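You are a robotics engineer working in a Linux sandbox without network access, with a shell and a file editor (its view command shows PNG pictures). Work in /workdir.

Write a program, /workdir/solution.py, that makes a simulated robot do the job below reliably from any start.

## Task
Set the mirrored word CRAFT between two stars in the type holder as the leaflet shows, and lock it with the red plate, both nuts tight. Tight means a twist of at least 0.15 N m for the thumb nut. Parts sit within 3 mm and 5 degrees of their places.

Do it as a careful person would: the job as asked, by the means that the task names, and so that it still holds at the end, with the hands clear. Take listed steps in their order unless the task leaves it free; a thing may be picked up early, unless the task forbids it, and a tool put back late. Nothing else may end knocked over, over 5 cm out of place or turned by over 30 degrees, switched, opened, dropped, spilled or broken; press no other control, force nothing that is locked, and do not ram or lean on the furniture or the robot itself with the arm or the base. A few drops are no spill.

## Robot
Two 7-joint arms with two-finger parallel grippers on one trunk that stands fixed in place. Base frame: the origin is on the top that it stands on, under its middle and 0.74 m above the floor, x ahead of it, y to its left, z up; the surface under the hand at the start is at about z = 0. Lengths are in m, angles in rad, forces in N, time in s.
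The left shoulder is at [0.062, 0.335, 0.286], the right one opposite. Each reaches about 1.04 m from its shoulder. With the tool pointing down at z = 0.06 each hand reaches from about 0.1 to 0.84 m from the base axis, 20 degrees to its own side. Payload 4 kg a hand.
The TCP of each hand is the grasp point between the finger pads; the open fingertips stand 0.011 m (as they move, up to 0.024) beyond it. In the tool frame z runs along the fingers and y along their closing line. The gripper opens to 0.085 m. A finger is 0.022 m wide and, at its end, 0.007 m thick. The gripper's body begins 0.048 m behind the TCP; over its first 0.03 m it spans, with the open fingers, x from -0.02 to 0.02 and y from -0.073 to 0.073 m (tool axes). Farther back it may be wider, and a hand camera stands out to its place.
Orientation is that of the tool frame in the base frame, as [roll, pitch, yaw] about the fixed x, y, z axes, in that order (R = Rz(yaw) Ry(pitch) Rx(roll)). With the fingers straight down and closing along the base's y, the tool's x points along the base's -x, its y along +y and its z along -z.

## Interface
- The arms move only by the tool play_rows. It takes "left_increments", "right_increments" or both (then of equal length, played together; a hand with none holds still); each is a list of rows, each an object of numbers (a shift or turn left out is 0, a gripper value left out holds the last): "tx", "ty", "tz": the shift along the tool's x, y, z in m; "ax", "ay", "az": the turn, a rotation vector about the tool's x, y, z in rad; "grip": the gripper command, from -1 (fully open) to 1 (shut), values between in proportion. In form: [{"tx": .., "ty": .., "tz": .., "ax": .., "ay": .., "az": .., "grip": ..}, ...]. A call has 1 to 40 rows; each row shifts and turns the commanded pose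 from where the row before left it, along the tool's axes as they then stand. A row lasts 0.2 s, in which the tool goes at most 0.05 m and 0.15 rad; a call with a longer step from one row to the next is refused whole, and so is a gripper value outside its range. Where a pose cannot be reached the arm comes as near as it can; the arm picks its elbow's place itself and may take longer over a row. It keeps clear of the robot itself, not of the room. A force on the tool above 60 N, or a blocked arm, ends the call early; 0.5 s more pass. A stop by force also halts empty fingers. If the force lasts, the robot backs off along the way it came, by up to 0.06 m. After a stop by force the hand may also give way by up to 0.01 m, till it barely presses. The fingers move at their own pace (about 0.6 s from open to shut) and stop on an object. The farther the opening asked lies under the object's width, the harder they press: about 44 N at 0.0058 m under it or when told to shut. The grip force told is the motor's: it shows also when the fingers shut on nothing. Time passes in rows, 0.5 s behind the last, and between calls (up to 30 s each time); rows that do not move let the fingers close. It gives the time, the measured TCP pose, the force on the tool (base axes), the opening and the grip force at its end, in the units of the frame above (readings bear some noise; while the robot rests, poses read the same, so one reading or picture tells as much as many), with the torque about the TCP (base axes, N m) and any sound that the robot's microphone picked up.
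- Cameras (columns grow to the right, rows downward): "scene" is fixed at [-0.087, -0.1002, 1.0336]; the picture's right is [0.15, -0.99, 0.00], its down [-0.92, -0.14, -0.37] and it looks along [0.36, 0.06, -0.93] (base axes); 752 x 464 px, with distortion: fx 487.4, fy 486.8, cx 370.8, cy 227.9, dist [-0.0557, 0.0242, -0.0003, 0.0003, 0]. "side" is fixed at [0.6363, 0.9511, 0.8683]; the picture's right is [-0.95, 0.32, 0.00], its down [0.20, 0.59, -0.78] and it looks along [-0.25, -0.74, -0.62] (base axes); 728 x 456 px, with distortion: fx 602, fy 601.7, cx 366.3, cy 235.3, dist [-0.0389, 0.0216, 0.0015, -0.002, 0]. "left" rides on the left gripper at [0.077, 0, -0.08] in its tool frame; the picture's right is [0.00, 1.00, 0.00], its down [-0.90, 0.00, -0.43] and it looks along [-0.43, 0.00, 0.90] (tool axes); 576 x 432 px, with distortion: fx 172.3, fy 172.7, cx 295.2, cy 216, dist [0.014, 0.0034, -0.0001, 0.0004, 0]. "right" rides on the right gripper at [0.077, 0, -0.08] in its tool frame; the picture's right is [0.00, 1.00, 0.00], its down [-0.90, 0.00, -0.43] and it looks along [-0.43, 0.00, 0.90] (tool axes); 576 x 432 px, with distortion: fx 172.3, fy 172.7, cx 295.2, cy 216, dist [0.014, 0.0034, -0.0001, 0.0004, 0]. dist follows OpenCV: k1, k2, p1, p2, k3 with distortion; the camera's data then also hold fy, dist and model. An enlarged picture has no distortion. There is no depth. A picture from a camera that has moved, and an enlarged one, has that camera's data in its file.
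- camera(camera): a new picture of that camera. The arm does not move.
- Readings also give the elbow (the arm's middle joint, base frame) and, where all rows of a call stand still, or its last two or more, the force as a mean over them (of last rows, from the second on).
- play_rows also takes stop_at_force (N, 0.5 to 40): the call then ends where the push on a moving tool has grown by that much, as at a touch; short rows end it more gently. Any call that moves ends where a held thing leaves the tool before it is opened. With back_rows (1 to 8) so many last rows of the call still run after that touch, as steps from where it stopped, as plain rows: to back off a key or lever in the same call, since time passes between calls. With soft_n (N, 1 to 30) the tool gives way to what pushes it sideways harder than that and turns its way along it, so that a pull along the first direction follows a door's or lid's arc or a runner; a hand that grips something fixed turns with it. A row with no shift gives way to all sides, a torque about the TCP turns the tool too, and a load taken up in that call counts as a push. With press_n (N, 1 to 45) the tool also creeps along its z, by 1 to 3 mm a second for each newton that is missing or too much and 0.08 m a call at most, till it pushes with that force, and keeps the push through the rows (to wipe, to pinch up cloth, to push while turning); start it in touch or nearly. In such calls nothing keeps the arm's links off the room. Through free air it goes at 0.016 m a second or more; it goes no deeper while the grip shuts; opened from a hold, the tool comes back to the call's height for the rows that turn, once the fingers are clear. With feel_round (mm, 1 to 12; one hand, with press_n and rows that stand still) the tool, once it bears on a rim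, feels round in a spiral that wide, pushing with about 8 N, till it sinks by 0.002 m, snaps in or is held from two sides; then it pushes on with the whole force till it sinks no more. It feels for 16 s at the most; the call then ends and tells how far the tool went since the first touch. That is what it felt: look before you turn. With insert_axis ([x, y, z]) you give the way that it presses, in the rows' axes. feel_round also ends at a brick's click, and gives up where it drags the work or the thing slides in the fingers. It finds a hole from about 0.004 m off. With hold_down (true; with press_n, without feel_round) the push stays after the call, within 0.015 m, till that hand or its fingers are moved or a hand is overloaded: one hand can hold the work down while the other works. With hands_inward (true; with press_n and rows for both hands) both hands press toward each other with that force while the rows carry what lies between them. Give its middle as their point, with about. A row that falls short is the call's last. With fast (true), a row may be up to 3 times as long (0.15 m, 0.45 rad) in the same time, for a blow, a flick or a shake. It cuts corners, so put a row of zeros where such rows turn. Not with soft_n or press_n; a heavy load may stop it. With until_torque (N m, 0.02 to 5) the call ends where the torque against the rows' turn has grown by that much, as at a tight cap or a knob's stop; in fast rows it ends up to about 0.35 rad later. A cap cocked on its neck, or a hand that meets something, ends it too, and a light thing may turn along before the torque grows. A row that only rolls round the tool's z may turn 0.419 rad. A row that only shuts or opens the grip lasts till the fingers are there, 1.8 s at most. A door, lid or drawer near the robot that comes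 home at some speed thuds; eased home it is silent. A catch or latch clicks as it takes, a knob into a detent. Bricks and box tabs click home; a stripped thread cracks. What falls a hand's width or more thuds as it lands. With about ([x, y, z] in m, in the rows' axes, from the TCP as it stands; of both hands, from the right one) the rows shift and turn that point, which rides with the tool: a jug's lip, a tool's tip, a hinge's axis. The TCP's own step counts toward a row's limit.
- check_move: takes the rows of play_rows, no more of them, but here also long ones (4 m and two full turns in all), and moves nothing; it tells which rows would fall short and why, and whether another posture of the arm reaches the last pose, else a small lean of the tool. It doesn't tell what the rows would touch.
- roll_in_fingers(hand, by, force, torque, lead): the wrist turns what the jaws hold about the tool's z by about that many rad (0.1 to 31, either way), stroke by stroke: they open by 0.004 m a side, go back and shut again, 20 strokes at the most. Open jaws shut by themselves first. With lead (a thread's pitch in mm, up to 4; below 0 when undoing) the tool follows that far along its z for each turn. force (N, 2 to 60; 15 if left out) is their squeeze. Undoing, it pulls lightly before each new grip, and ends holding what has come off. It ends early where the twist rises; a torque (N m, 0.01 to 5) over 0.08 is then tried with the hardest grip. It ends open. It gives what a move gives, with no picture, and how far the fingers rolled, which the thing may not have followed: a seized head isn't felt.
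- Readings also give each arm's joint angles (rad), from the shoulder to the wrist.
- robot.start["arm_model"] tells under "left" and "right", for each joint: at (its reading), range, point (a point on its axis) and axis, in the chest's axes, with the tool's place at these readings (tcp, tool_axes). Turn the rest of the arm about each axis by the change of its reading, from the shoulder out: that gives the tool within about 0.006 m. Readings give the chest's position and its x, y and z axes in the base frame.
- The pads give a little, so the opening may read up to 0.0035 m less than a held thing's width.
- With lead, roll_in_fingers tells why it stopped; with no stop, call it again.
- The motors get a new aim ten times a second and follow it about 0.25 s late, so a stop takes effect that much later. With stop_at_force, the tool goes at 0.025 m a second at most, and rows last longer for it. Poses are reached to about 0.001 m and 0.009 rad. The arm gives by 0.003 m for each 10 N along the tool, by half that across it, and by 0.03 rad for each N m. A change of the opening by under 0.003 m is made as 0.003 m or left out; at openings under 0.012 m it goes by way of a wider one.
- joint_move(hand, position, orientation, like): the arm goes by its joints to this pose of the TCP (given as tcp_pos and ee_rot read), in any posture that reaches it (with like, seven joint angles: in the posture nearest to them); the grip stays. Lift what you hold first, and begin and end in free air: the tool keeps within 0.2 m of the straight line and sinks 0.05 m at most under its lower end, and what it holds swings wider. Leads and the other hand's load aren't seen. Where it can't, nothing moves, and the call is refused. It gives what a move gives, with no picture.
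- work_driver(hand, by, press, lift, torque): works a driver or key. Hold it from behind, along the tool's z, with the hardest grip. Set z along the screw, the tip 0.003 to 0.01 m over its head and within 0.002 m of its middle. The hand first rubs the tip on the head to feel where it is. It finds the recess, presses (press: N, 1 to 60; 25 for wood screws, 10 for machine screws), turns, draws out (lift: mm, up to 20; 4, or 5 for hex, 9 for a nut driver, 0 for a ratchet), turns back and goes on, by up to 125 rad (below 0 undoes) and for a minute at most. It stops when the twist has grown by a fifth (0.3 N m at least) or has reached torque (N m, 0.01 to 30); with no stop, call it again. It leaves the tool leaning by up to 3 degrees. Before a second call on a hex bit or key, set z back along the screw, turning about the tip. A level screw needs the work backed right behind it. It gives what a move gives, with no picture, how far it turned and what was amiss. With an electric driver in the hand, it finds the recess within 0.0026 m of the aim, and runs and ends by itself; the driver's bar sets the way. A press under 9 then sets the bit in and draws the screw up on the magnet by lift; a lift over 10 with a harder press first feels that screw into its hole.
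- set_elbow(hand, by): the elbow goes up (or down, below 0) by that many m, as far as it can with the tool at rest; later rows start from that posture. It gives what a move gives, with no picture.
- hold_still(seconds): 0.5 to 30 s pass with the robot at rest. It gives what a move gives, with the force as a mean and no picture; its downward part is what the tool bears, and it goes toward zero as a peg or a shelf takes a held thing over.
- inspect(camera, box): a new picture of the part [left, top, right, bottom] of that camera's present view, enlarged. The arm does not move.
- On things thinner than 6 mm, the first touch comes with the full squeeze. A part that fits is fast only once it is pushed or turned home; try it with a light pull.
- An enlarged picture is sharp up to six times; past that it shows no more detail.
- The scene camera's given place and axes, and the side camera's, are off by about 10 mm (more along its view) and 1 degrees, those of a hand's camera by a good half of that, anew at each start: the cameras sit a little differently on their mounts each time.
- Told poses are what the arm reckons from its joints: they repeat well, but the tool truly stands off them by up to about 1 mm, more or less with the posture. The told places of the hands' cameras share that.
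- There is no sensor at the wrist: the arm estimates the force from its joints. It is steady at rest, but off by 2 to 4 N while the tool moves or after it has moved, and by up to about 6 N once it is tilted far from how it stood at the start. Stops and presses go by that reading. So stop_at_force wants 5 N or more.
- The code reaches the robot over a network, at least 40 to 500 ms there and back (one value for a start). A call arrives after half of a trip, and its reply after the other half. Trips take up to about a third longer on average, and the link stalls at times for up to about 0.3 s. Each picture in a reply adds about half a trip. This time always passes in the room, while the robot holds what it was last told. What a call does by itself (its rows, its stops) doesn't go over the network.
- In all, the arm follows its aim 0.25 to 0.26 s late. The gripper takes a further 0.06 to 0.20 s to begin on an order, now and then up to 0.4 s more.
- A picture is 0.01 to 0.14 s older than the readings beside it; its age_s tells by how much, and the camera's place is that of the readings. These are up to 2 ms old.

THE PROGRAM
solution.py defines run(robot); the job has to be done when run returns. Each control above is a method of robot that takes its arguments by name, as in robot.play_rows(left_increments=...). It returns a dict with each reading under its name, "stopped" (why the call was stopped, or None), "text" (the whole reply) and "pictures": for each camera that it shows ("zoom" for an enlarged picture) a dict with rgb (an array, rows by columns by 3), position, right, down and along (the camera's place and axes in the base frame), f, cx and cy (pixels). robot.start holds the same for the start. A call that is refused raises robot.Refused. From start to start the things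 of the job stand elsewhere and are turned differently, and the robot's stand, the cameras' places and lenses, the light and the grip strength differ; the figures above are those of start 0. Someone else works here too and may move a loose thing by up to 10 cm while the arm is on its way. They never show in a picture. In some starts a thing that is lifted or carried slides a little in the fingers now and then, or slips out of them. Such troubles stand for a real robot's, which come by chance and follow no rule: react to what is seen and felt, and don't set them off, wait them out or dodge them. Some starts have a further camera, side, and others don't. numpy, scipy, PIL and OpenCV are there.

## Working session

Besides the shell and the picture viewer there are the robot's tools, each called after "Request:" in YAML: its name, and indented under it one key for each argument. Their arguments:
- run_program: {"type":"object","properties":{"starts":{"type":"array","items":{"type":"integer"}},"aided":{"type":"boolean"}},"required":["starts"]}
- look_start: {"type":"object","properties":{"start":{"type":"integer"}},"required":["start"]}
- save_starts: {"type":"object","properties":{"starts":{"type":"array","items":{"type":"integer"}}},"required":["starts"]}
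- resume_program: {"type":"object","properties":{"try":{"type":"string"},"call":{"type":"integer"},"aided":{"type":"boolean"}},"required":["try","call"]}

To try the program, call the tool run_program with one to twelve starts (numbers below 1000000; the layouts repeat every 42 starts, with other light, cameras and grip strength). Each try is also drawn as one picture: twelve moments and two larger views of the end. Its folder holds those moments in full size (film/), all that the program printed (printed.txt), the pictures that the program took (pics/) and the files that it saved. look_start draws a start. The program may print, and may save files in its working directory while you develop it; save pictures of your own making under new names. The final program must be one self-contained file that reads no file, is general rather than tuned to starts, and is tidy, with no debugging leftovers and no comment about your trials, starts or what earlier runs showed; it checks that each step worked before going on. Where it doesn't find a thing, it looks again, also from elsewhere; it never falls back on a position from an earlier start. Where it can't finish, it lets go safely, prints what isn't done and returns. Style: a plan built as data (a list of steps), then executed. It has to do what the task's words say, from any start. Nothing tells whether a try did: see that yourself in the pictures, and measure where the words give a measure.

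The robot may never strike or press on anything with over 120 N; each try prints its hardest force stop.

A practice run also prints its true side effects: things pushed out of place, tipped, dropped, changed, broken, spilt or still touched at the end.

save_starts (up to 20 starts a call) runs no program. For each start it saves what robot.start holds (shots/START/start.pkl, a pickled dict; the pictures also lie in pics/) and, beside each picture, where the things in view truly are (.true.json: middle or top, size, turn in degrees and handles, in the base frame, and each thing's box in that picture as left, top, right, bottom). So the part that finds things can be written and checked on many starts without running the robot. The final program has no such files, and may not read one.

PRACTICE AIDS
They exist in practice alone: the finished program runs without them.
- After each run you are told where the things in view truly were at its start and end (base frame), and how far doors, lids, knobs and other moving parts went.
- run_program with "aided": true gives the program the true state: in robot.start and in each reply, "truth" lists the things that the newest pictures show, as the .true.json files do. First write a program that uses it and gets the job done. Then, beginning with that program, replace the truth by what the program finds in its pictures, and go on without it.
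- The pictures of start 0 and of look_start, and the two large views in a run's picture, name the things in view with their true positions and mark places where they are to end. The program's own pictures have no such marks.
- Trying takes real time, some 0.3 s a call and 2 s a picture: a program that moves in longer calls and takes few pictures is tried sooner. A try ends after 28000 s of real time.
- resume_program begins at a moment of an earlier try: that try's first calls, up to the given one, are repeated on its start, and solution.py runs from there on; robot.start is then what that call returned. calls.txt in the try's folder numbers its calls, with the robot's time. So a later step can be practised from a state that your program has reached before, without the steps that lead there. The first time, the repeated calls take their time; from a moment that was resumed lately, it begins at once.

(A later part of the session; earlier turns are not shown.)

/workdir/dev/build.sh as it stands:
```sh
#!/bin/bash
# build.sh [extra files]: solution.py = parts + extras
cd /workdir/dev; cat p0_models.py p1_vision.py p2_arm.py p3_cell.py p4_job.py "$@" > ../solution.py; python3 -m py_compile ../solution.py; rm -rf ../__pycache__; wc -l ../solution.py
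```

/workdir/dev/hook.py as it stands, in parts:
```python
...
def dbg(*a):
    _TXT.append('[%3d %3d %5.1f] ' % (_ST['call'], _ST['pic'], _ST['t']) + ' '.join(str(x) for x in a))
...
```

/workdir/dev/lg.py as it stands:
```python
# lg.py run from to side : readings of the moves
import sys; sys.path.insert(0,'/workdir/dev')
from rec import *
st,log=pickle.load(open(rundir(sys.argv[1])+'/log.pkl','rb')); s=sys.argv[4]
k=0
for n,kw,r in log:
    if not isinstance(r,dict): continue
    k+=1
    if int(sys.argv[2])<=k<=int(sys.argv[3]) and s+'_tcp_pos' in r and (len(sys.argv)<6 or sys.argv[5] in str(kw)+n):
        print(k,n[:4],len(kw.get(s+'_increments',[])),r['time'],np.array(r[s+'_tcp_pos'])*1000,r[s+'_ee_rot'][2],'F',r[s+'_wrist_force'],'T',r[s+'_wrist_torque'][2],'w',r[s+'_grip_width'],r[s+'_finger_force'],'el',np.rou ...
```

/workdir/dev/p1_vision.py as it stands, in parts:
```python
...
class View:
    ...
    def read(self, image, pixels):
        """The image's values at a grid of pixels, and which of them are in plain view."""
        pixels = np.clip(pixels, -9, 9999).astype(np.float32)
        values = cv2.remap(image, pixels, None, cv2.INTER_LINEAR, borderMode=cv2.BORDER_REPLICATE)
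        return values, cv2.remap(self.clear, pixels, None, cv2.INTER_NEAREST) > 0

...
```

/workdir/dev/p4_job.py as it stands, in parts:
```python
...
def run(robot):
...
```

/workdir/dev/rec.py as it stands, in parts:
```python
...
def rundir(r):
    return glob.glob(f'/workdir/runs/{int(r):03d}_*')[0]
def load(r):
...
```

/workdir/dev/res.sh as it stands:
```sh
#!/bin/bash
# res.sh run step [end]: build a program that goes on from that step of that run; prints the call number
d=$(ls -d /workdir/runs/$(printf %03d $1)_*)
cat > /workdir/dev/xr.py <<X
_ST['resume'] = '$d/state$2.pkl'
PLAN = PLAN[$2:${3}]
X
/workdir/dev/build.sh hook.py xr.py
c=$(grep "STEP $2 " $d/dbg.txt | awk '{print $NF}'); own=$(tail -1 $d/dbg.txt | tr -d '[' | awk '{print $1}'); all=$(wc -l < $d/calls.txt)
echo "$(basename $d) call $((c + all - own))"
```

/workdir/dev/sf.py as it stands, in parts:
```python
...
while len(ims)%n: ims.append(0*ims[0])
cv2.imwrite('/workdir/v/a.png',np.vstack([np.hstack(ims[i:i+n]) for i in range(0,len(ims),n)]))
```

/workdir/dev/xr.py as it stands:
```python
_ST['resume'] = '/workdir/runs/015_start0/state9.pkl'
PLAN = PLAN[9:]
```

```bash
cd /workdir; cat > dev/d.sh <<'E'
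#!/bin/bash
# d.sh run[_startS] from to [regex]
f=$(ls -d /workdir/runs/0*$1* | grep -E "runs/0*$1(_|$)" | head -1)/dbg.txt
awk -F'[][]' -v a=${2:-0} -v b=${3:-99999} '{split($2,x," "); if (x[1]>=a && x[1]<=b) print}' $f | grep -E "${4:-.}" | cut -c1-${W:-180}
E
python3 - <<'E'
s=open('/workdir/dev/rec.py').read()
s=s.replace("    return glob.glob(f'/workdir/runs/{int(r):03d}_*')[0]","    a,_,b=str(r).partition('_start')\n    return glob.glob(f'/workdir/runs/{int(a):03d}_start{b or \"*\"}')[0]")
open('/workdir/dev/rec.py','w').write(s)
s=open('/workdir/dev/res.sh').read()
s=s.replace("d=$(ls -d /workdir/runs/$(printf %03d $1)_*)",'d=$(ls -d /workdir/runs/0*$1* | grep -E "runs/0*$1(_|$)" | head -1)')
open('/workdir/dev/res.sh','w').write(s)
E
dev/d.sh 22_start1 0 130 | grep -vE 'search|straight|spots|grip' | cut -c1-170 | head -90
```

```text
[  0   0   0.0] STEP 0 at call 0
[  3   1   1.9] find_leaflet 0.82 (633.2 240.1 0.0|-105.2) 
[  4   2   1.9] find_leaflet 0.52 (628.5 230.7 0.0|-103.4) 
[  5   3   1.9] find_leaflet 0.37 (623.2 230.0 0.0|-103.1) 
[  6   4   1.9] find_leaflet 0.33 (442.3 -22.7 0.0|-90.0) 
[  8   4  14.0] travel right (283.8 -612.0 200.0|-51.6) err [-0.72 0.43 2.00|3.6 -2.0 6.0] j [-0.06  0.41  1.15  1.97 -0.43  1.04  0.5 ] (4.8s)
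[ 10   4  17.6] travel left (440.0 170.0 320.0|91.7) err [-0.70 -0.02 -0.40|0.4 5.0 -1.0] j [ 0.21  0.27 -0.25  1.51  0.07  1.37 -2.07] 
[ 11   5  17.6] find_leaflet 0.75 (628.1 219.0 0.0|-105.2) 
[ 12   6  17.6] fit sup 0.90 n [(108, 108)] (429.1 -90.5 10.4|-90.0) d[4.09 -0.38 -1.61|4.6 -0.8 -5.6] 
[ 13   7  17.6] fit sup 0.34 n [(54, 92)] (355.2 -227.9 -1.6|90.0) d[1.10 -0.63 -1.62|0.4 -24.2 -26.4] 
[ 14   8  17.6] recognise T 1.52 (244.2 139.6 0.0|65.1) 
[ 15   9  17.6] recognise F 1.40 (102.4 122.7 0.0|-166.0) 
[ 16  10  17.6] recognise small thing 1.30 (392.4 364.7 0.0|-0.0) 
[ 17  11  17.6] recognise * 1.54 (467.5 257.7 0.0|-18.7) 
[ 18  12  17.6] recognise K 1.47 (322.7 306.0 0.0|-92.2) 
[ 19  13  17.6] recognise C 1.44 (172.1 354.9 0.0|-73.9) 
[ 20  14  17.6] recognise small thing 1.30 (235.0 411.0 0.0|-0.0) 
[ 21  15  17.6] recognise small thing 1.30 (349.6 -8.8 0.0|-0.0) 
[ 22  16  17.6] recognise small thing 1.30 (351.3 -65.7 0.0|-0.0) 
[ 23  17  17.6] recognise nut 1.82 (254.0 94.2 0.0|-0.0) 
[ 23  17  17.6] scan KNOWN leaflet(628.1 219.0 0.0|-105.2) plate(429.1 -90.5 12.0|-90.0) plate rest(429.1 -90.5 0.0|-90.0) T(244.2 139.6 0.0|65.1) F(102.4 122.7 0.0|-166.
[ 25  17  39.8] travel left (283.8 612.0 200.0|51.6) err [0.42 0.20 0.30|-1.6 -5.0 -0.0] j [-0.9   0.26  0.01  1.94 -0.    0.95  0.01] 
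[ 27  17  43.2] travel right (440.0 -170.0 320.0|-91.7) err [-0.98 0.73 1.00|-1.6 5.0 1.0] j [ 1.31  0.6   1.56  1.55 -0.6   1.58 -1.36] 
[ 28  18  43.2] find_leaflet 0.14 (398.9 -87.1 0.0|-51.4) 
[ 29  19  43.2] fit sup 0.61 n [(89, 92)] (336.0 142.6 -5.6|-87.9) d[-10.54 -2.09 -5.57|10.2 34.4 -18.7] 
[ 30  20  43.2] recognise K 1.40 (322.1 293.4 0.0|-91.2) 
[ 31  21  43.2] recognise small thing 1.30 (352.4 -78.3 0.0|-0.0) 
[ 32  22  43.2] recognise small thing 1.30 (392.3 334.7 0.0|-0.0) 
[ 33  23  43.2] recognise small thing 1.30 (348.2 -21.1 0.0|-0.0) 
[ 34  24  43.2] recognise small thing 1.30 (185.0 -151.1 0.0|-0.0) 
[ 34  24  43.2] scan KNOWN leaflet(628.1 219.0 0.0|-105.2) plate(429.1 -90.5 12.0|-90.0) plate rest(429.1 -90.5 0.0|-90.0) T(244.2 139.6 0.0|65.1) F(102.4 122.7 0.0|-166.
[ 36  24  57.9] travel right (283.8 -612.0 200.0|-51.6) err [-0.19 0.08 1.00|1.6 1.0 -1.0] j [-0.06  0.4   1.13  1.97 -0.42  1.03  0.49] 
[ 38  24  61.9] travel left (580.0 100.0 320.0|91.7) err [-0.34 1.29 0.70|-0.4 2.0 -2.0] j [ 0.39  0.65 -0.05  0.89  0.03  1.6  -2.03] 
[ 39  25  61.9] find_leaflet 0.25 (677.6 51.3 0.0|-103.1) 
[ 40  26  61.9] fit sup 0.35 n [(67, 96)] (326.9 152.8 2.3|-79.8) d[-0.31 3.49 2.32|5.3 -6.2 7.9] 
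[ 41  27  61.9] recognise small thing 1.30 (353.5 -8.1 0.0|-0.0) 
[ 42  28  61.9] recognise small thing 1.30 (186.5 -145.2 0.0|-0.0) 
[ 42  28  61.9] scan KNOWN leaflet(628.1 219.0 0.0|-105.2) plate(429.1 -90.5 12.0|-90.0) plate rest(429.1 -90.5 0.0|-90.0) T(244.2 139.6 0.0|65.1) F(102.4 122.7 0.0|-166.
[ 44  28  73.4] travel left (283.8 612.0 200.0|51.6) err [-0.70 0.07 0.10|-4.6 -0.0 1.0] j [-0.9   0.25  0.01  1.94 -0.01  0.95  0.02] 
[ 46  28  78.2] travel right (580.0 -100.0 320.0|-91.7) err [1.00 -0.13 0.30|0.6 2.0 4.0] j [ 0.87  0.86  1.32  0.93 -0.85  1.82 -1.55] 
[ 47  29  78.2] find_leaflet 0.13 (164.9 119.4 0.0|6.6) 
[ 48  30  78.2] fit sup 0.29 n [(41, 87)] (365.2 -236.6 1.7|92.2) d[1.77 -1.95 1.71|-1.4 -5.5 1.9] 
[ 49  31  78.2] fit sup 0.30 n [(42, 92)] (234.2 -23.8 -1.7|131.6) d[3.16 0.87 -1.70|8.2 -6.8 -1.6] 
[ 50  32  78.2] recognise small thing 1.30 (359.1 -75.3 0.0|-0.0) 
[ 51  33  78.2] recognise small thing 1.30 (354.9 -21.1 0.0|-0.0) 
[ 52  34  78.2] recognise nut 1.48 (187.2 -148.0 0.0|0.0) 
[ 52  34  78.2] scan KNOWN leaflet(628.1 219.0 0.0|-105.2) plate(429.1 -90.5 12.0|-90.0) plate rest(429.1 -90.5 0.0|-90.0) T(244.2 139.6 0.0|65.1) F(102.4 122.7 0.0|-166.
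[ 54  34  92.5] travel right (283.8 -612.0 200.0|-51.6) err [1.24 -1.08 0.70|-3.6 -2.0 -5.0] j [-0.05  0.41  1.15  1.97 -0.43  1.04  0.49] (3.1s)
[ 56  34  97.2] travel left (300.0 0.0 320.0|-0.0) err [1.20 -1.10 0.30|0.4 -2.0 -5.0] j [ 0.47  0.3  -0.64  1.52  0.18  1.38 -1.12] 
[ 57  35  97.2] find_leaflet 0.21 (346.7 296.7 0.0|-20.0) 
[ 58  36  97.2] fit sup 0.23 n [(44, 92)] (351.3 -232.8 4.0|93.0) d[1.01 -1.41 3.99|4.4 -5.0 3.5] 
[ 59  37  97.2] recognise L 1.86 (383.6 361.1 0.0|-86.7) 
[ 60  38  97.2] recognise * 1.40 (220.4 421.0 0.0|160.5) 
[ 61  39  97.2] recognise small thing 1.30 (363.7 490.1 0.0|-0.0) 
[ 62  40  97.2] recognise small thing 1.30 (234.9 456.5 0.0|-0.0) 
[ 63  41  97.2] recognise small thing 1.30 (342.7 -71.0 0.0|-0.0) 
[ 64  42  97.2] recognise small thing 1.30 (339.4 -14.0 0.0|-0.0) 
[ 64  42  97.2] scan KNOWN leaflet(628.1 219.0 0.0|-105.2) plate(429.1 -90.5 12.0|-90.0) plate rest(429.1 -90.5 0.0|-90.0) T(244.2 139.6 0.0|65.1) F(102.4 122.7 0.0|-166.
[ 66  42 114.7] travel left (283.8 612.0 200.0|51.6) err [0.60 1.72 0.00|1.6 3.0 1.0] j [-0.89  0.25  0.01  1.95 -0.    0.94  0.  ] (3.0s)
[ 68  42 118.8] travel right (300.0 0.0 320.0|-0.0) err [0.40 0.20 -0.10|-1.6 2.0 2.0] j [ 1.57  0.29  0.85  1.56 -0.22  1.39 -0.7 ] 
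[ 69  43 118.8] find_leaflet 0.22 (350.3 295.2 0.0|-20.0) 
[ 70  44 118.8] fit sup 0.34 n [(50, 92)] (346.3 -227.1 2.3|91.2) d[2.17 -0.36 2.26|8.7 0.0 -3.7] 
[ 71  45 118.8] fit sup 0.41 n [(50, 92)] (207.1 238.6 2.8|81.4) d[-0.82 -2.27 2.78|-4.0 -13.6 1.6] 
[ 72  46 118.8] recognise R 1.35 (363.2 502.6 0.0|-141.1) 
[ 73  47 118.8] recognise small thing 1.30 (240.3 452.8 0.0|-0.0) 
[ 74  48 118.8] recognise small thing 1.30 (343.9 -63.5 0.0|-0.0) 
[ 75  49 118.8] recognise small thing 1.30 (341.1 -9.5 0.0|-0.0) 
[ 75  49 118.8] scan KNOWN leaflet(628.1 219.0 0.0|-105.2) plate(429.1 -90.5 12.0|-90.0) plate rest(429.1 -90.5 0.0|-90.0) T(244.2 139.6 0.0|65.1) F(102.4 122.7 0.0|-166.
[ 77  49 133.8] travel right (283.8 -612.0 200.0|-51.6) err [0.47 -0.42 1.90|3.6 -3.0 -1.0] j [-0.06  0.41  1.13  1.97 -0.43  1.04  0.49] 
[ 79  49 139.1] travel left (420.0 20.0 320.0|-80.2) err [-0.01 -0.51 0.20|1.6 2.0 -0.0] j [ 0.27  0.49 -0.74  1.29  0.33  1.47  0.42] (3.1s)
[ 80  50 139.1] find_leaflet 0.20 (762.6 220.2 0.0|-111.7) 
[ 81  51 139.1] fit sup 1.00 n [(92, 92)] (328.5 156.1 -1.3|-87.3) d[-3.70 -2.09 -1.33|-12.8 -1.9 -5.7] 
[ 82  52 139.1] recognise A 1.43 (225.1 484.3 0.0|-157.5) 
[ 82  52 139.1] scan KNOWN leaflet(628.1 219.0 0.0|-105.2) plate(429.1 -90.5 12.0|-90.0) plate rest(429.1 -90.5 0.0|-90.0) T(244.2 139.6 0.0|65.1) F(102.4 122.7 0.0|-166.
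[ 82  52 139.1] >> Done: find the parts
[ 82  52 139.1] STEP 1 at call 82
[ 82  52 139.1] choose * (467.5 257.7 0.0|-18.7) right final True q [0.72 0.96 0.04 1.86 0.  ] goal (-57.0 0.0 12.0|-0.0) 
[ 84  52 148.7] travel left (283.8 612.0 200.0|51.6) err [-0.43 -1.03 -0.50|1.6 3.0 -6.0] j [-0.91  0.25 -0.    1.95  0.    0.94 -0.  ] (3.2s)
[ 86  52 154.1] travel right (218.0 189.7 85.0|-17.4) err [-0.11 0.25 0.00|1.6 3.0 2.0] j [ 1.72  0.9   0.82  1.48 -0.7   1.08 -1.05] (3.1s)
[ 87  53 154.1] fit sup 1.00 n [(22, 22)] (236.2 146.7 -16.0|65.0) d[-4.46 5.24 -15.97|2.8 0.4 -2.4] 
[ 89  53 157.7] travel right (229.6 102.4 220.0|68.6) err [-0.06 0.55 -0.40|1.6 7.0 -2.1] j [ 1.57  0.47  0.56  1.59 -0.27  1.15  0.26] 
[ 90  54 157.7] fit sup 1.00 n [(22, 22)] (235.0 141.1 -14.0|64.9) d[-2.05 0.51 -14.03|-3.2 0.8 -3.1] 
[ 92  54 159.7] travel right (216.1 67.9 80.0|68.6) err [-0.23 -0.01 0.00|1.6 0.0 1.0] j [ 1.51  0.61  0.46  1.9  -0.41  0.72  0.38] 
[ 93  55 159.7] fit sup 1.00 n [(22, 22)] (233.6 141.5 -13.5|65.1) d[-0.27 1.42 -13.51|0.7 -0.6 -1.0] 
[ 95  55 161.1] travel right (244.2 139.6 80.0|68.6) err [0.20 0.22 0.80|-0.6 -4.0 -0.0] j [ 1.48  0.75  0.47  1.62 -0.41  0.88  0.35] 
[ 96  56 161.1] fit sup 0.50 n [(22, 22)] (234.6 141.4 -13.7|65.2) d[-7.41 1.02 -13.70|-2.5 -12.4 2.4] 
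[ 96  56 161.1] >> Setback in 'set block 1, *': block T is no longer where it was
[ 97  56 162.2] choose * (467.5 257.7 0.0|-18.7) right final True q [0.72 0.96 0.04 1.86 0.  ] goal (-57.0 0.0 12.0|-0.0) 
[ 99  56 165.7] travel right (297.0 344.2 85.0|-18.7) err [0.13 0.54 -0.30|-3.6 2.0 2.9] j [ 1.35  1.29  0.75  0.39 -0.71  1.57 -1.42] 
[100  57 165.7] fit sup 1.00 n [(32, 32)] (317.8 313.7 -16.9|-92.5) d[1.28 -6.19 -16.88|-5.0 1.8 -21.4] 
```

```bash
cd /workdir; dev/d.sh 22_start1 0 82 'search holder' ; dev/d.sh 22_start1 100 233 'holder|calib|>>|fit' | head -30; cat > dev/pm.py <<'E'
# pm.py run cols idx... : montage of pictures by the hook's count
import sys; sys.path.insert(0,'/workdir/dev')
from rec import *
st,L=load(sys.argv[1]); n=int(sys.argv[2]); ims=[]
for k in sys.argv[3:]:
    im=cv2.resize(cv2.imread(L[int(k)-1]['pic']['file']),(512,384),interpolation=cv2.INTER_AREA); cv2.putText(im,k,(5,18),0,0.6,(0,255,255),2); ims.append(im)
while len(ims)%n: ims.append(0*ims[0])
cv2.imwrite('/workdir/v/a.png',np.vstack([np.hstack(ims[i:i+n]) for i in range(0,len(ims),n)]))
E
python3 dev/pm.py 22_start1 3 5 7 18 19 25 26
```

```text
[ 12   6  17.6] search holder 0.77 (356.1 -227.5 0.0|92.2) 
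[ 13   7  17.6] search holder 0.76 (354.6 -229.0 0.0|91.5) 
[ 13   7  17.6] search holder 0.48 (212.8 258.0 0.0|-127.9) 
[ 28  18  43.2] search holder 0.65 (338.4 136.6 0.0|-86.8) 
[ 29  19  43.2] search holder 0.58 (338.7 132.1 0.0|-86.8) 
[ 29  19  43.2] search holder 0.53 (455.8 33.5 0.0|87.7) 
[ 39  25  61.9] search holder 0.63 (325.0 152.2 0.0|-80.9) 
[ 40  26  61.9] search holder 0.61 (323.5 152.0 0.0|-80.2) 
[ 40  26  61.9] search holder 0.54 (456.0 -339.4 0.0|90.0) 
[ 47  29  78.2] search holder 0.72 (365.0 -241.4 0.0|92.1) 
[ 48  30  78.2] search holder 0.70 (363.3 -238.5 0.0|92.1) 
[ 48  30  78.2] search holder 0.56 (255.5 -10.2 0.0|139.1) 
[ 49  31  78.2] search holder 0.52 (237.0 -25.6 0.0|131.7) 
[ 57  35  97.2] search holder 0.76 (345.5 -234.1 0.0|91.4) 
[ 58  36  97.2] search holder 0.78 (349.9 -233.9 0.0|92.8) 
[ 58  36  97.2] search holder 0.54 (202.7 242.9 0.0|81.3) 
[ 69  43 118.8] search holder 0.74 (348.9 -227.7 0.0|92.1) 
[ 70  44 118.8] search holder 0.76 (346.0 -229.3 0.0|91.4) 
[ 70  44 118.8] search holder 0.57 (207.9 239.3 0.0|82.0) 
[ 71  45 118.8] search holder 0.52 (204.9 239.7 0.0|81.3) 
[ 80  50 139.1] search holder 0.69 (329.3 152.5 0.0|-86.3) 
[ 81  51 139.1] search holder 0.64 (330.8 152.6 0.0|-87.0) 
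[100  57 165.7] fit sup 1.00 n [(32, 32)] (317.8 313.7 -16.9|-92.5) d[1.28 -6.19 -16.88|-5.0 1.8 -21.4] 
[103  58 169.3] fit sup 1.00 n [(32, 32)] (315.5 309.2 -12.0|-92.4) d[0.91 -0.91 -12.04|0.2 -0.3 -21.3] 
[106  59 171.1] fit sup 1.00 n [(32, 32)] (314.6 308.1 -13.7|-92.5) d[-1.01 -0.34 -13.72|0.7 -0.5 21.3] 
[109  60 173.4] fit sup 0.82 n [(32, 32)] (315.0 307.9 -15.6|-92.5) d[6.89 -3.20 -15.63|-5.4 12.6 22.1] 
[112  61 177.6] fit sup 1.00 n [(32, 32)] (320.8 304.7 -14.5|-92.6) d[4.26 1.53 -14.54|4.1 5.6 -24.8] 
[112  61 177.6] calibrate right [4.33 2.75 -14.96|-6.7 -4.7 9.5] (14.2s)
[125  65 190.8] fit sup 0.18 n [(16, 33), (5, 40), (9, 21)] (328.9 154.7 0.5|-87.0) d[1.44 0.31 0.47|-0.1 -0.9 6.7] 
[125  65 190.8] fit sup 0.28 n [(22, 33), (15, 39), (13, 21)] (332.5 154.6 0.4|-87.3) d[1.74 3.89 0.42|-0.3 2.2 0.9] 
[125  65 190.8] fit sup 0.20 n [(12, 37), (12, 40), (9, 20)] (331.9 162.1 -0.1|-87.0) d[0.22 3.68 -0.07|-0.1 -0.5 5.0] 
[125  65 190.8] fit sup 0.22 n [(18, 33), (11, 39), (12, 22)] (331.7 154.5 0.4|-87.0) d[-4.25 3.07 0.36|-0.3 1.1 6.1] 
[125  65 190.8] measure_holder False False seats  
[128  66 197.7] search holder 0.68 (339.2 -233.5 0.0|88.5) 
[129  67 197.7] search holder 0.69 (343.7 -233.5 0.0|90.5) 
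[129  67 197.7] fit sup 0.41 n [(66, 96)] (344.0 -234.5 7.2|90.3) d[-0.99 -0.31 7.22|14.1 -4.8 -3.3] 
[129  67 197.7] scan KNOWN leaflet(628.1 219.0 0.0|-105.2) plate(429.1 -90.5 12.0|-90.0) plate rest(429.1 -90.5 0.0|-90.0) F(102.4 122.7 0.0|-166.0) *(440.2 -173.8 283.5|88.4) K(32
[134  70 207.2] fit sup 0.06 n [(2, 22), (3, 40), (3, 35)] (343.9 -234.6 0.0|90.0) d[-0.12 0.16 0.01|-0.0 0.0 -4.8] 
[134  70 207.2] fit sup 0.04 n [(2, 22), (3, 40), (1, 35)] (344.2 -234.7 -0.2|89.7) d[-0.22 -0.14 -0.16|0.0 -0.1 -10.1] 
[134  70 207.2] fit sup 0.03 n [(0, 22), (1, 41), (4, 32)] (342.9 -238.9 0.2|89.5) d[1.63 1.15 0.22|0.1 -0.5 -13.0] 
[134  70 207.2] fit sup 0.07 n [(0, 20), (4, 40), (5, 37)] (344.5 -228.4 -0.1|88.7) d[0.08 -0.56 -0.13|0.0 0.1 -27.8] 
[134  70 207.2] measure_holder False False seats  
[137  71 214.0] search holder 0.67 (338.8 -233.5 0.0|88.7) 
[138  72 214.0] search holder 0.70 (344.8 -234.8 0.0|90.7) 
[138  72 214.0] fit sup 0.32 n [(68, 96)] (345.9 -235.6 4.3|91.2) d[-0.74 -1.12 4.34|6.1 1.2 8.6] 
[138  72 214.0] search holder 0.56 (214.5 -40.5 0.0|125.6) 
[139  73 214.0] search holder 0.57 (210.3 -45.2 0.0|124.2) 
[139  73 214.0] fit sup 0.27 n [(36, 92)] (209.3 -44.6 -2.3|125.4) d[1.04 0.58 -2.34|3.7 -8.3 20.7] 
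[139  73 214.0] scan KNOWN leaflet(628.1 219.0 0.0|-105.2) plate(429.1 -90.5 12.0|-90.0) plate rest(429.1 -90.5 0.0|-90.0) F(102.4 122.7 0.0|-166.0) *(440.4 -173.6 283.1|88.6) K(32
[142  74 222.6] search holder 0.73 (351.7 -233.1 0.0|91.9) 
[143  75 222.6] search holder 0.71 (353.1 -231.5 0.0|92.6) 
[143  75 222.6] fit sup 0.34 n [(54, 96)] (353.4 -232.3 -1.2|92.0) d[-0.82 -0.23 -1.22|-15.5 1.5 -10.1] 
```

View /workdir/v/a.png

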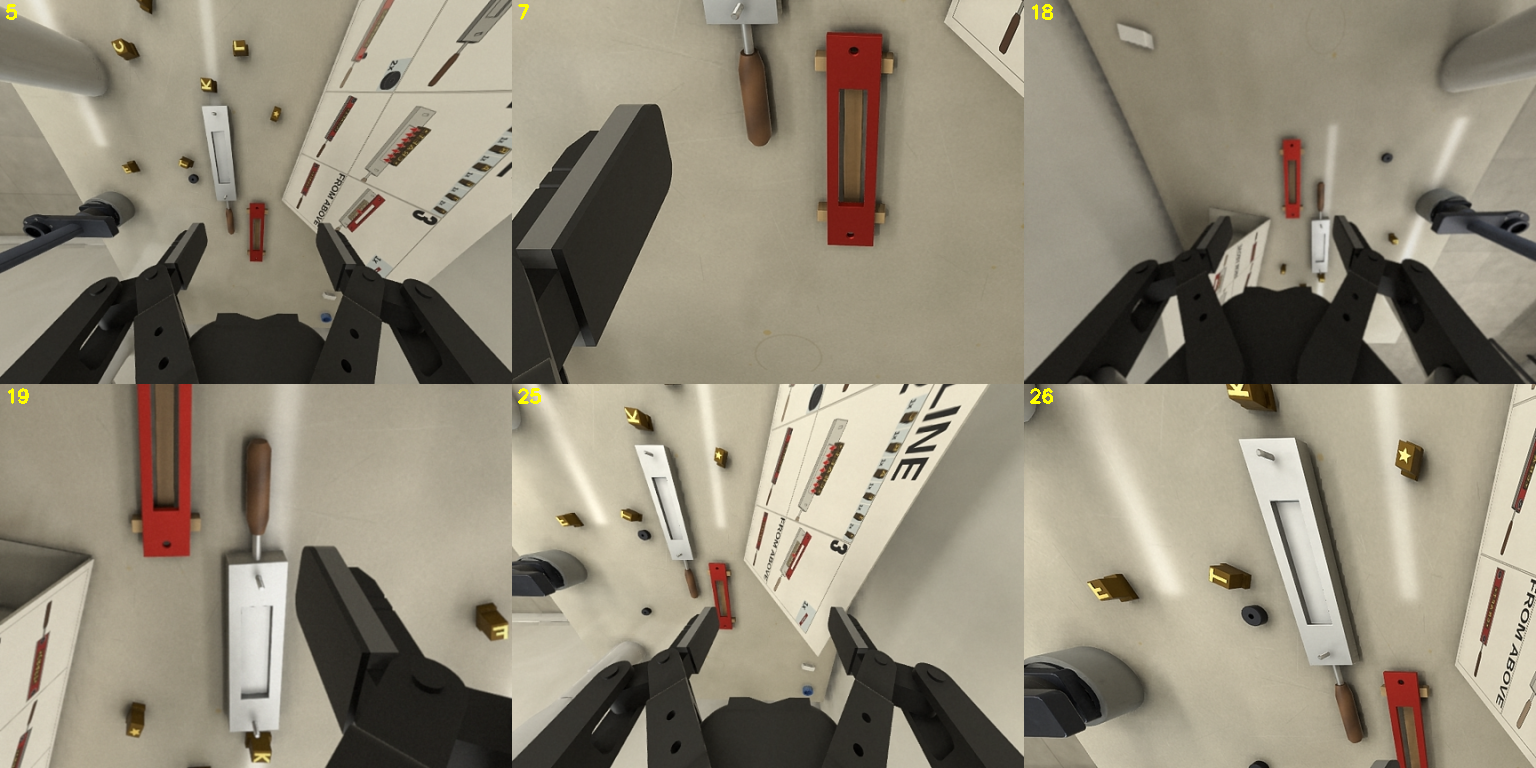

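```bash
cd /workdir; dev/d.sh 22_start2 0 999 'calibrate|>>|SOUND|STOP|lower_onto' | cut -c1-150; dev/d.sh 22_start2 405 440 'straight|grip|ROLL|measure_h' | tail -8;  dev/d.sh 22_start2 500 520 'straight|grip|ROLL|measure_h'
```

```text
[ 30  20  47.8] >> Done: find the parts
[ 45  25  78.4] calibrate right [-0.34 4.76 3.65|6.5 2.9 -13.0] (14.6s)
[ 72  35 129.7] lower_onto left 0.72 load in holder [0.29 -0.01 0.71|-1.5 -5.7 0.4] F [1.4, -0.1, -0.4] (6.2s)
[ 80  38 136.7] >> Done: set block 1, *
[102  43 173.4] lower_onto left 0.09 load in holder [0.02 0.18 0.09|-0.2 -1.1 0.3] F [-0.3, -0.5, -0.5] (9.9s)
[110  46 179.6] >> Done: set block 2, T
[127  51 209.6] calibrate left [4.56 -5.00 -6.57|-1.6 3.7 -13.9] (16.6s)
[145  56 238.0] lower_onto left 0.38 load in holder [-0.09 -0.14 0.36|1.7 -1.7 3.8] F [-0.1, 0.3, -0.8] (7.4s)
[153  59 244.7] >> Done: set block 3, F
[171  64 275.8] lower_onto left 0.31 load in holder [0.13 0.11 0.32|1.8 1.0 3.2] F [-0.9, -0.7, -0.7] (6.5s)
[179  67 282.3] >> Done: set block 4, A
[187  68 299.8] STOP stopped in row 5 (left hand): the held thing left the tool; the commanded pose is now the measured one
[187  68 299.8] >> Setback in 'set block 5, R': the R slipped out of the fingers
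[213  76 341.7] lower_onto left -0.31 load in holder [-0.17 -0.08 -0.32|-1.5 -2.2 -0.1] F [-0.4, -0.8, -0.7] (6.1s)
[221  79 348.7] >> Done: set block 5, R
[239  84 378.4] lower_onto left 0.85 load in holder [-0.23 -0.08 0.84|-1.9 -2.1 -0.1] F [-0.5, 0.6, 0.2] (5.9s)
[247  87 385.6] >> Done: set block 6, C
[266  92 421.9] STOP stopped in row 7 (left hand): the force on the tool changed by as much as was asked; the commanded pose now lies on the row's lin
[266  92 421.9] lower_onto left 5.84 load in holder [0.95 -0.08 5.82|-0.5 -3.0 -4.4] F [-0.4, 0.4, 0.2] (7.8s)
[277  96 436.2] lower_onto left -0.14 load in holder [-1.09 0.09 -0.07|-1.7 9.8 -2.0] F [-0.5, 2.4, -0.5] (6.6s)
[284  99 441.3] >> Done: set block 7, *
[311 110 479.1] lower_onto left 0.76 load in holder [0.64 -0.03 0.76|-3.1 1.6 -2.8] F [-1.0, 0.9, 2.4] (8.2s)
[318 113 483.9] >> Done: lay the plate on
[338 118 517.8] lower_onto left 0.44 load in holder [-1.08 -0.77 0.44|0.2 4.5 0.1] F [-2.9, 3.1, -0.5] (9.9s)
[340 118 521.0] >> Done: put a nut on the stud at the free end
[411 121 704.9] STOP the twist at the wrist rose to the torque asked for
[414 121 709.8] STOP stopped in row 6 (left hand): the force on the tool changed by as much as was asked; the commanded pose now lies on the row's lin
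[415 121 711.3] >> top 0.04134493597566485
[415 121 711.3] >> Setback in 'tighten the nut at the free end': the nut is stuck above the plate
[486 124 887.9] STOP the twist at the wrist rose to the torque asked for
[489 124 893.2] STOP stopped in row 7 (left hand): the force on the tool changed by as much as was asked; the commanded pose now lies on the row's lin
[490 124 894.7] >> top 0.04017969615083448
[490 124 894.7] >> Setback in 'tighten the nut at the free end': the nut is stuck above the plate
[510 127 928.9] >> Setback in 'tighten the nut at the free end': the nut is not between the fingers
[512 127 932.1] >> Not done: tighten the nut at the free end; put a nut on the stud at the handle; tighten the nut at the handle; take the hands away
[427 124 726.1] straight False (335.6 -9.0 57.0|27.3) err [0.53 0.84 0.04|-0.6 -2.0 -0.9] F [-1.0, -0.4, 1.3] 
[428 124 727.6] grip 22.5 -> 24.0 
[430 124 732.0] grip 33.0 -> 33.7 
[432 124 736.9] grip 22.5 -> 24.0 
[434 124 741.2] grip 33.0 -> 33.7 
[436 124 745.8] grip 22.5 -> 24.0 
[438 124 750.2] grip 33.0 -> 33.7 
[440 124 755.5] grip 22.5 -> 24.0 
[500 127 906.0] straight False (335.8 -8.7 81.2|27.3) err [-0.33 0.27 0.75|-3.6 -2.0 -2.7] F [-1.2, -0.4, 0.3] 
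[501 127 908.1] straight False (335.8 -8.7 57.2|27.3) err [-0.34 0.49 0.25|-3.6 -2.0 -2.7] F [-0.2, -0.2, 0.3] 
[502 127 909.5] grip 22.5 -> 23.5 
[504 127 914.6] grip 33.0 -> 33.7 
[506 127 919.7] grip 22.5 -> 23.5 
[508 127 924.5] grip 33.0 -> 33.7 
[510 127 928.9] grip 22.5 -> 23.5 
[511 127 930.6] grip 43.5 -> 43.1 
[512 127 932.1] straight False (335.7 -8.6 90.0|27.5) err [0.37 -0.71 -0.90|-1.0 -0.0 -0.0] F [-1.1, -0.4, 0.0] 
```

```bash
cd /workdir; python3 dev/lg.py 22_start2 408 416 left; python3 dev/lg.py 22_start2 486 490 left; python3 dev/lg.py 22_start2 502 510 left; dev/d.sh 22_start2 340 346 'measure_h|fit' | cut -c1-120;  dev/d.sh 22_start2 180 203 | grep -v search | cut -c1-150; dev/d.sh 22_start2 255 284 'fit|load|lower|measure_h' | grep -v 'd\[.* -\?0.00|' | cut -c1-260
```

```text
408 play 8 679.6 [335.7  -8.3  49.6] 0.487 F [-0.5, 0.8, -0.4] T 0.0 w 0.0361 0.0 el [0.11 0.03 0.58]  
409 roll 0 689.3 [336.1  -8.7  50. ] -1.936 F [1.3, -0.9, -0.2] T -0.01 w 0.0361 0.1 el [0.25 0.15 0.62]  2.409
410 play 8 692.8 [335.8  -7.8  49.7] 0.478 F [0.1, 0.3, 0.8] T 0.02 w 0.0361 0.1 el [0.1  0.02 0.56]  
411 roll 0 704.9 [336.4  -8.7  50.2] 0.475 F [-0.1, 0.3, 0.2] T -0.03 w 0.0361 0.0 el [0.1  0.02 0.57] the twist at the wrist rose to the torque asked fo 0.0
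412 play 2 706.4 [336.2  -8.4  70.3] 0.475 F [0.2, 0.7, -0.8] T -0.09 w 0.0361 0.0 el [0.1  0.03 0.58]  
413 play 1 707.7 [336.2  -8.5  69.9] 0.475 F [0.0, 0.8, -0.7] T -0.08 w 0.0121 0.2 el [0.1  0.03 0.58]  
414 play 9 709.8 [336.1  -9.1  62.2] 0.475 F [0.1, 0.7, -0.3] T -0.05 w 0.0121 0.0 el [0.1  0.02 0.57] stopped in row 6 (left hand): the force on the too 
415 play 3 711.3 [336.2  -8.8 102.3] 0.475 F [-0.4, 0.4, 0.2] T -0.09 w 0.0121 0.2 el [0.09 0.04 0.59]  
416 play 1 712.7 [336.1  -8.5 102.1] 0.475 F [0.0, -0.1, 0.1] T -0.1 w 0.0319 0.1 el [0.09 0.04 0.59]  
486 roll 0 887.9 [335.9  -9.   51.5] 0.433 F [-0.8, 0.2, -0.3] T 0.02 w 0.0361 0.2 el [0.13 0.05 0.59] the twist at the wrist rose to the torque asked fo 0.017
487 play 2 889.5 [335.7  -9.2  71.8] 0.433 F [-0.3, -0.8, -0.6] T -0.08 w 0.0361 0.0 el [0.12 0.06 0.6 ]  
488 play 1 891.0 [335.6  -9.1  71.3] 0.433 F [-0.3, -0.6, -0.2] T -0.08 w 0.0121 0.1 el [0.12 0.06 0.6 ]  
489 play 8 893.2 [335.9  -9.1  62.1] 0.433 F [-0.9, 0.4, 1.3] T 0.0 w 0.0121 0.2 el [0.13 0.06 0.6 ] stopped in row 7 (left hand): the force on the too 
490 play 3 894.7 [335.1  -9.3 102.2] 0.431 F [-0.5, -0.5, -0.7] T -0.05 w 0.0121 0.2 el [0.11 0.08 0.62]  
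502 play 1 909.5 [335.3  -9.   57.1] 0.473 F [-0.6, 2.3, 0.5] T 0.13 w 0.0235 17.7 el [0.13 0.05 0.6 ]  
503 play 9 912.5 [335.4  -9.4  56.7] -2.14 F [-3.4, -0.8, 3.0] T 0.18 w 0.0244 17.8 el [0.27 0.17 0.62]  
504 play 1 914.6 [335.9  -8.2  56.3] -2.14 F [-0.5, -0.7, 0.5] T 0.02 w 0.0337 0.0 el [0.27 0.17 0.62]  
505 play 9 917.8 [335.5  -9.3  56.5] 0.477 F [-0.8, 0.5, 0.2] T 0.04 w 0.0337 0.0 el [0.11 0.04 0.58]  
506 play 1 919.7 [336.   -9.2  56.5] 0.473 F [-0.7, 0.2, 0.3] T 0.03 w 0.0235 17.8 el [0.11 0.04 0.58]  
507 play 9 923.2 [336.1  -8.6  56.2] -2.136 F [2.7, -0.5, 2.5] T 0.02 w 0.0244 17.9 el [0.26 0.17 0.62]  
508 play 1 924.5 [335.9  -8.1  55.4] -2.145 F [-0.2, -0.1, -0.1] T -0.02 w 0.0337 0.0 el [0.26 0.17 0.62]  
509 play 9 927.6 [335.2  -9.   56. ] 0.485 F [0.4, 0.5, -0.5] T 0.03 w 0.0337 0.1 el [0.11 0.04 0.58]  
510 play 1 928.9 [335.7  -8.9  55.8] 0.48 F [0.5, -0.2, -0.2] T 0.06 w 0.0235 4.0 el [0.11 0.04 0.58]  
[346 121 527.4] fit sup 0.81 n [(46, 47), (58, 58), (48, 48)] (330.7 -110.3 -3.3|-92.6) d[0.03 -0.44 -0.60|-0.9 -0.2 1.5
[346 121 527.4] fit sup 0.68 n [(0, 0), (20, 20), (20, 20)] (328.1 -166.0 8.7|-93.4) d[0.16 -0.05 0.00|0.0 0.0 -0.5] 
[346 121 527.4] fit sup 1.00 n [(22, 22), (22, 22), (0, 0)] (332.1 -69.4 8.7|-92.5) d[0.24 0.06 0.00|0.0 0.0 -6.1] 
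[346 121 527.4] fit sup 1.00 n [(14, 14), (28, 28), (0, 0)] (330.8 -107.1 8.7|-92.6) d[0.16 0.09 0.00|0.0 0.0 -0.9] 
[346 121 527.4] fit sup 1.00 n [(24, 24), (24, 24), (0, 0)] (331.5 -87.4 8.7|-92.5) d[0.08 0.07 0.00|0.0 0.0 10.3] 
[346 121 527.4] fit sup 1.00 n [(0, 0), (28, 28), (28, 28)] (329.0 -148.3 8.7|-92.4) d[0.31 0.00 0.00|0.0 0.0 3.0] 
[346 121 527.4] fit sup 1.00 n [(20, 20), (20, 20), (0, 0)] (333.0 -52.2 8.7|-92.5) d[0.06 -0.11 0.00|0.0 0.0 -6.5] 
[346 121 527.4] fit sup 0.61 n [(29, 30), (0, 0), (0, 0)] (335.5 -6.7 28.7|-92.6) d[-1.66 0.02 0.00|0.0 0.0 0.0] 
[346 121 527.4] fit sup 1.00 n [(0, 0), (43, 43), (31, 31)] (329.4 -128.3 8.7|-92.4) d[0.21 0.00 0.00|0.0 0.0 0.9] 
[346 121 527.4] measure_holder True (330.7 -110.3 -3.3|-92.6) seats plate(0.0 0.0 20.0|-0.0) *(55.8 -0.0 12.0|-0.8) T(-4
[180  67 286.2] grip 36.0 -> 37.2 
[182  67 291.2] travel left (407.8 -45.5 85.9|31.5) err [0.04 -0.50 0.33|-0.6 -0.0 2.0] j [ 1.11  0.75  0.47  1.59 -0.41  0.9  -1.03] 
[183  68 291.2] recognise R 1.55 (414.9 -44.0 0.0|32.1) 
[184  68 294.2] straight False (416.6 -42.9 59.9|32.1) err [0.19 -0.02 -0.07|-0.4 -2.0 2.6] F [-1.1, 0.3, 0.6] 
[185  68 296.6] straight False (416.6 -42.9 35.9|32.1) err [0.27 0.03 0.13|1.6 -2.0 -4.3] F [0.0, 0.4, -0.2] 
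[186  68 298.1] grip 0.0 -> 22.0 
[187  68 299.8] STOP stopped in row 5 (left hand): the held thing left the tool; the commanded pose is now the measured one
[187  68 299.8] >> Setback in 'set block 5, R': the R slipped out of the fingers
[188  68 301.2] grip 20.0 -> 20.0 
[189  68 302.5] straight False (417.0 -43.6 90.0|32.2) err [-0.06 -0.28 -0.20|-0.0 0.0 0.0] F [-1.1, -0.4, 0.0] 
[190  68 304.6] grip 54.1 -> 53.9 
[192  68 308.1] travel left (440.0 170.0 320.0|91.7) err [1.00 0.03 -0.30|-3.6 -3.0 1.0] j [ 1.06  0.31  0.91  1.55 -0.25  1.4  -1.72] 
[193  69 308.1] find_leaflet 0.20 (361.2 102.0 0.0|-131.7) 
[193  69 308.1] spots small thing 6 
[193  69 308.1] spots nut 0 
[194  70 308.1] recognise R 1.66 (412.9 -43.0 0.0|28.7) 
[195  71 308.1] recognise small thing 1.30 (445.3 -192.4 0.0|-0.0) 
[195  71 308.1] scan KNOWN plate(421.2 -319.7 12.0|-91.8) plate rest(421.2 -319.7 0.0|-91.8) *(233.1 16.0 0.0|70.5) T(332.8 -68.8 9.0|-92.3) K(314.9 1
[195  71 308.1] choose R (412.9 -43.0 0.0|28.7) left final True q [ 0.51 -0.81  0.04  1.31  0.  ] goal (18.0 0.0 12.0|-0.0) 
[196  71 314.8] grip 36.0 -> 36.1 
[198  71 318.0] travel left (414.6 -42.0 85.9|28.7) err [-0.44 -0.26 0.43|3.6 4.0 -0.9] j [ 1.09  0.75  0.46  1.58 -0.39  0.91 -0.99] 
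[199  72 318.0] recognise R 1.62 (414.0 -43.5 0.0|28.2) 
[200  72 321.1] straight False (415.8 -42.6 59.9|28.2) err [-0.26 -0.36 -0.17|3.6 2.0 -1.8] F [0.2, -0.2, 0.0] 
[201  72 323.4] straight False (415.8 -42.6 35.9|28.2) err [-0.36 0.04 -0.07|1.6 2.0 -1.8] F [-0.7, -0.9, 0.4] 
[202  72 324.8] grip 0.0 -> 22.0 
[203  72 326.9] straight False (415.6 -42.8 86.0|28.3) err [-0.03 -0.42 0.12|0.8 1.0 1.1] F [-0.6, 1.0, -2.5] 
[260  91 410.1] fit sup 1.00 n [(14, 14), (27, 27), (33, 33)] (331.2 -109.4 -2.9|-92.6) d[-0.03 0.02 0.18|0.4 -1.7 0.2] 
[260  91 410.1] measure_holder True (331.2 -109.4 -2.9|-92.6) seats T(-40.3 -0.4 12.0|0.4) A(-2.5 -0.1 12.0|-0.0) F(-22.1 -0.3 12.0|-0.4) C(38.7 0.2 12.0|0.3) *(-57.3 -0.1 12.0|0.3
[261  92 410.1] fit sup 0.50 n [(18, 28)] (333.1 -65.2 105.3|-92.5) d[1.19 -0.60 0.01|0.8 -2.0 2.4] 
[261  92 410.1] fit sup 0.71 n [(28, 28)] (333.5 -62.2 99.8|-92.5) d[-1.83 -0.26 -5.53|0.4 -64.0 2.2] 
[261  92 410.1] fit sup 0.70 n [(28, 28)] (333.2 -63.2 101.7|-92.4) d[-2.87 0.46 -3.66|-0.5 -13.7 4.0] 
[261  92 410.1] measure_load hold [-5.76 -0.27 -41.42|-1.2 -62.0 3.7] w 22.0 
[266  92 421.9] lower_onto left 5.84 load in holder [0.95 -0.08 5.82|-0.5 -3.0 -4.4] F [-0.4, 0.4, 0.2] (7.8s)
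[272  95 425.8] fit sup 1.00 n [(19, 19), (29, 29), (33, 33)] (331.4 -109.2 -2.6|-92.6) d[-0.20 0.17 0.28|0.6 -1.7 -0.2] 
[272  95 425.8] measure_holder True (331.4 -109.2 -2.6|-92.6) seats T(-40.3 -0.4 12.0|0.4) A(-2.5 -0.1 12.0|-0.0) F(-22.0 -0.3 12.0|-0.2) C(38.7 0.3 12.0|0.3) *(-57.2 -0.2 12.0|0.5
[273  96 425.8] fit sup 0.80 n [(28, 28)] (334.5 -59.1 99.7|-92.4) d[0.61 0.29 -0.01|-0.3 -0.3 0.2] 
[273  96 425.8] measure_load hold [-5.14 0.02 -41.39|-1.5 -62.2 3.9] w 22.0 
[277  96 436.2] lower_onto left -0.14 load in holder [-1.09 0.09 -0.07|-1.7 9.8 -2.0] F [-0.5, 2.4, -0.5] (6.6s)
[284  99 441.3] fit sup 0.92 n [(26, 26), (26, 26), (25, 25)] (331.5 -109.5 -2.9|-92.6) d[0.22 0.11 -0.29|0.3 -2.2 0.3] 
[284  99 441.3] measure_holder True (331.5 -109.5 -2.9|-92.6) seats *(56.4 -0.0 12.0|-0.9) T(-40.5 -0.4 12.0|0.3) A(-2.7 -0.1 12.0|0.1) F(-22.4 -0.3 12.0|0.1) C(38.5 0.2 12.0|0.3) 
```

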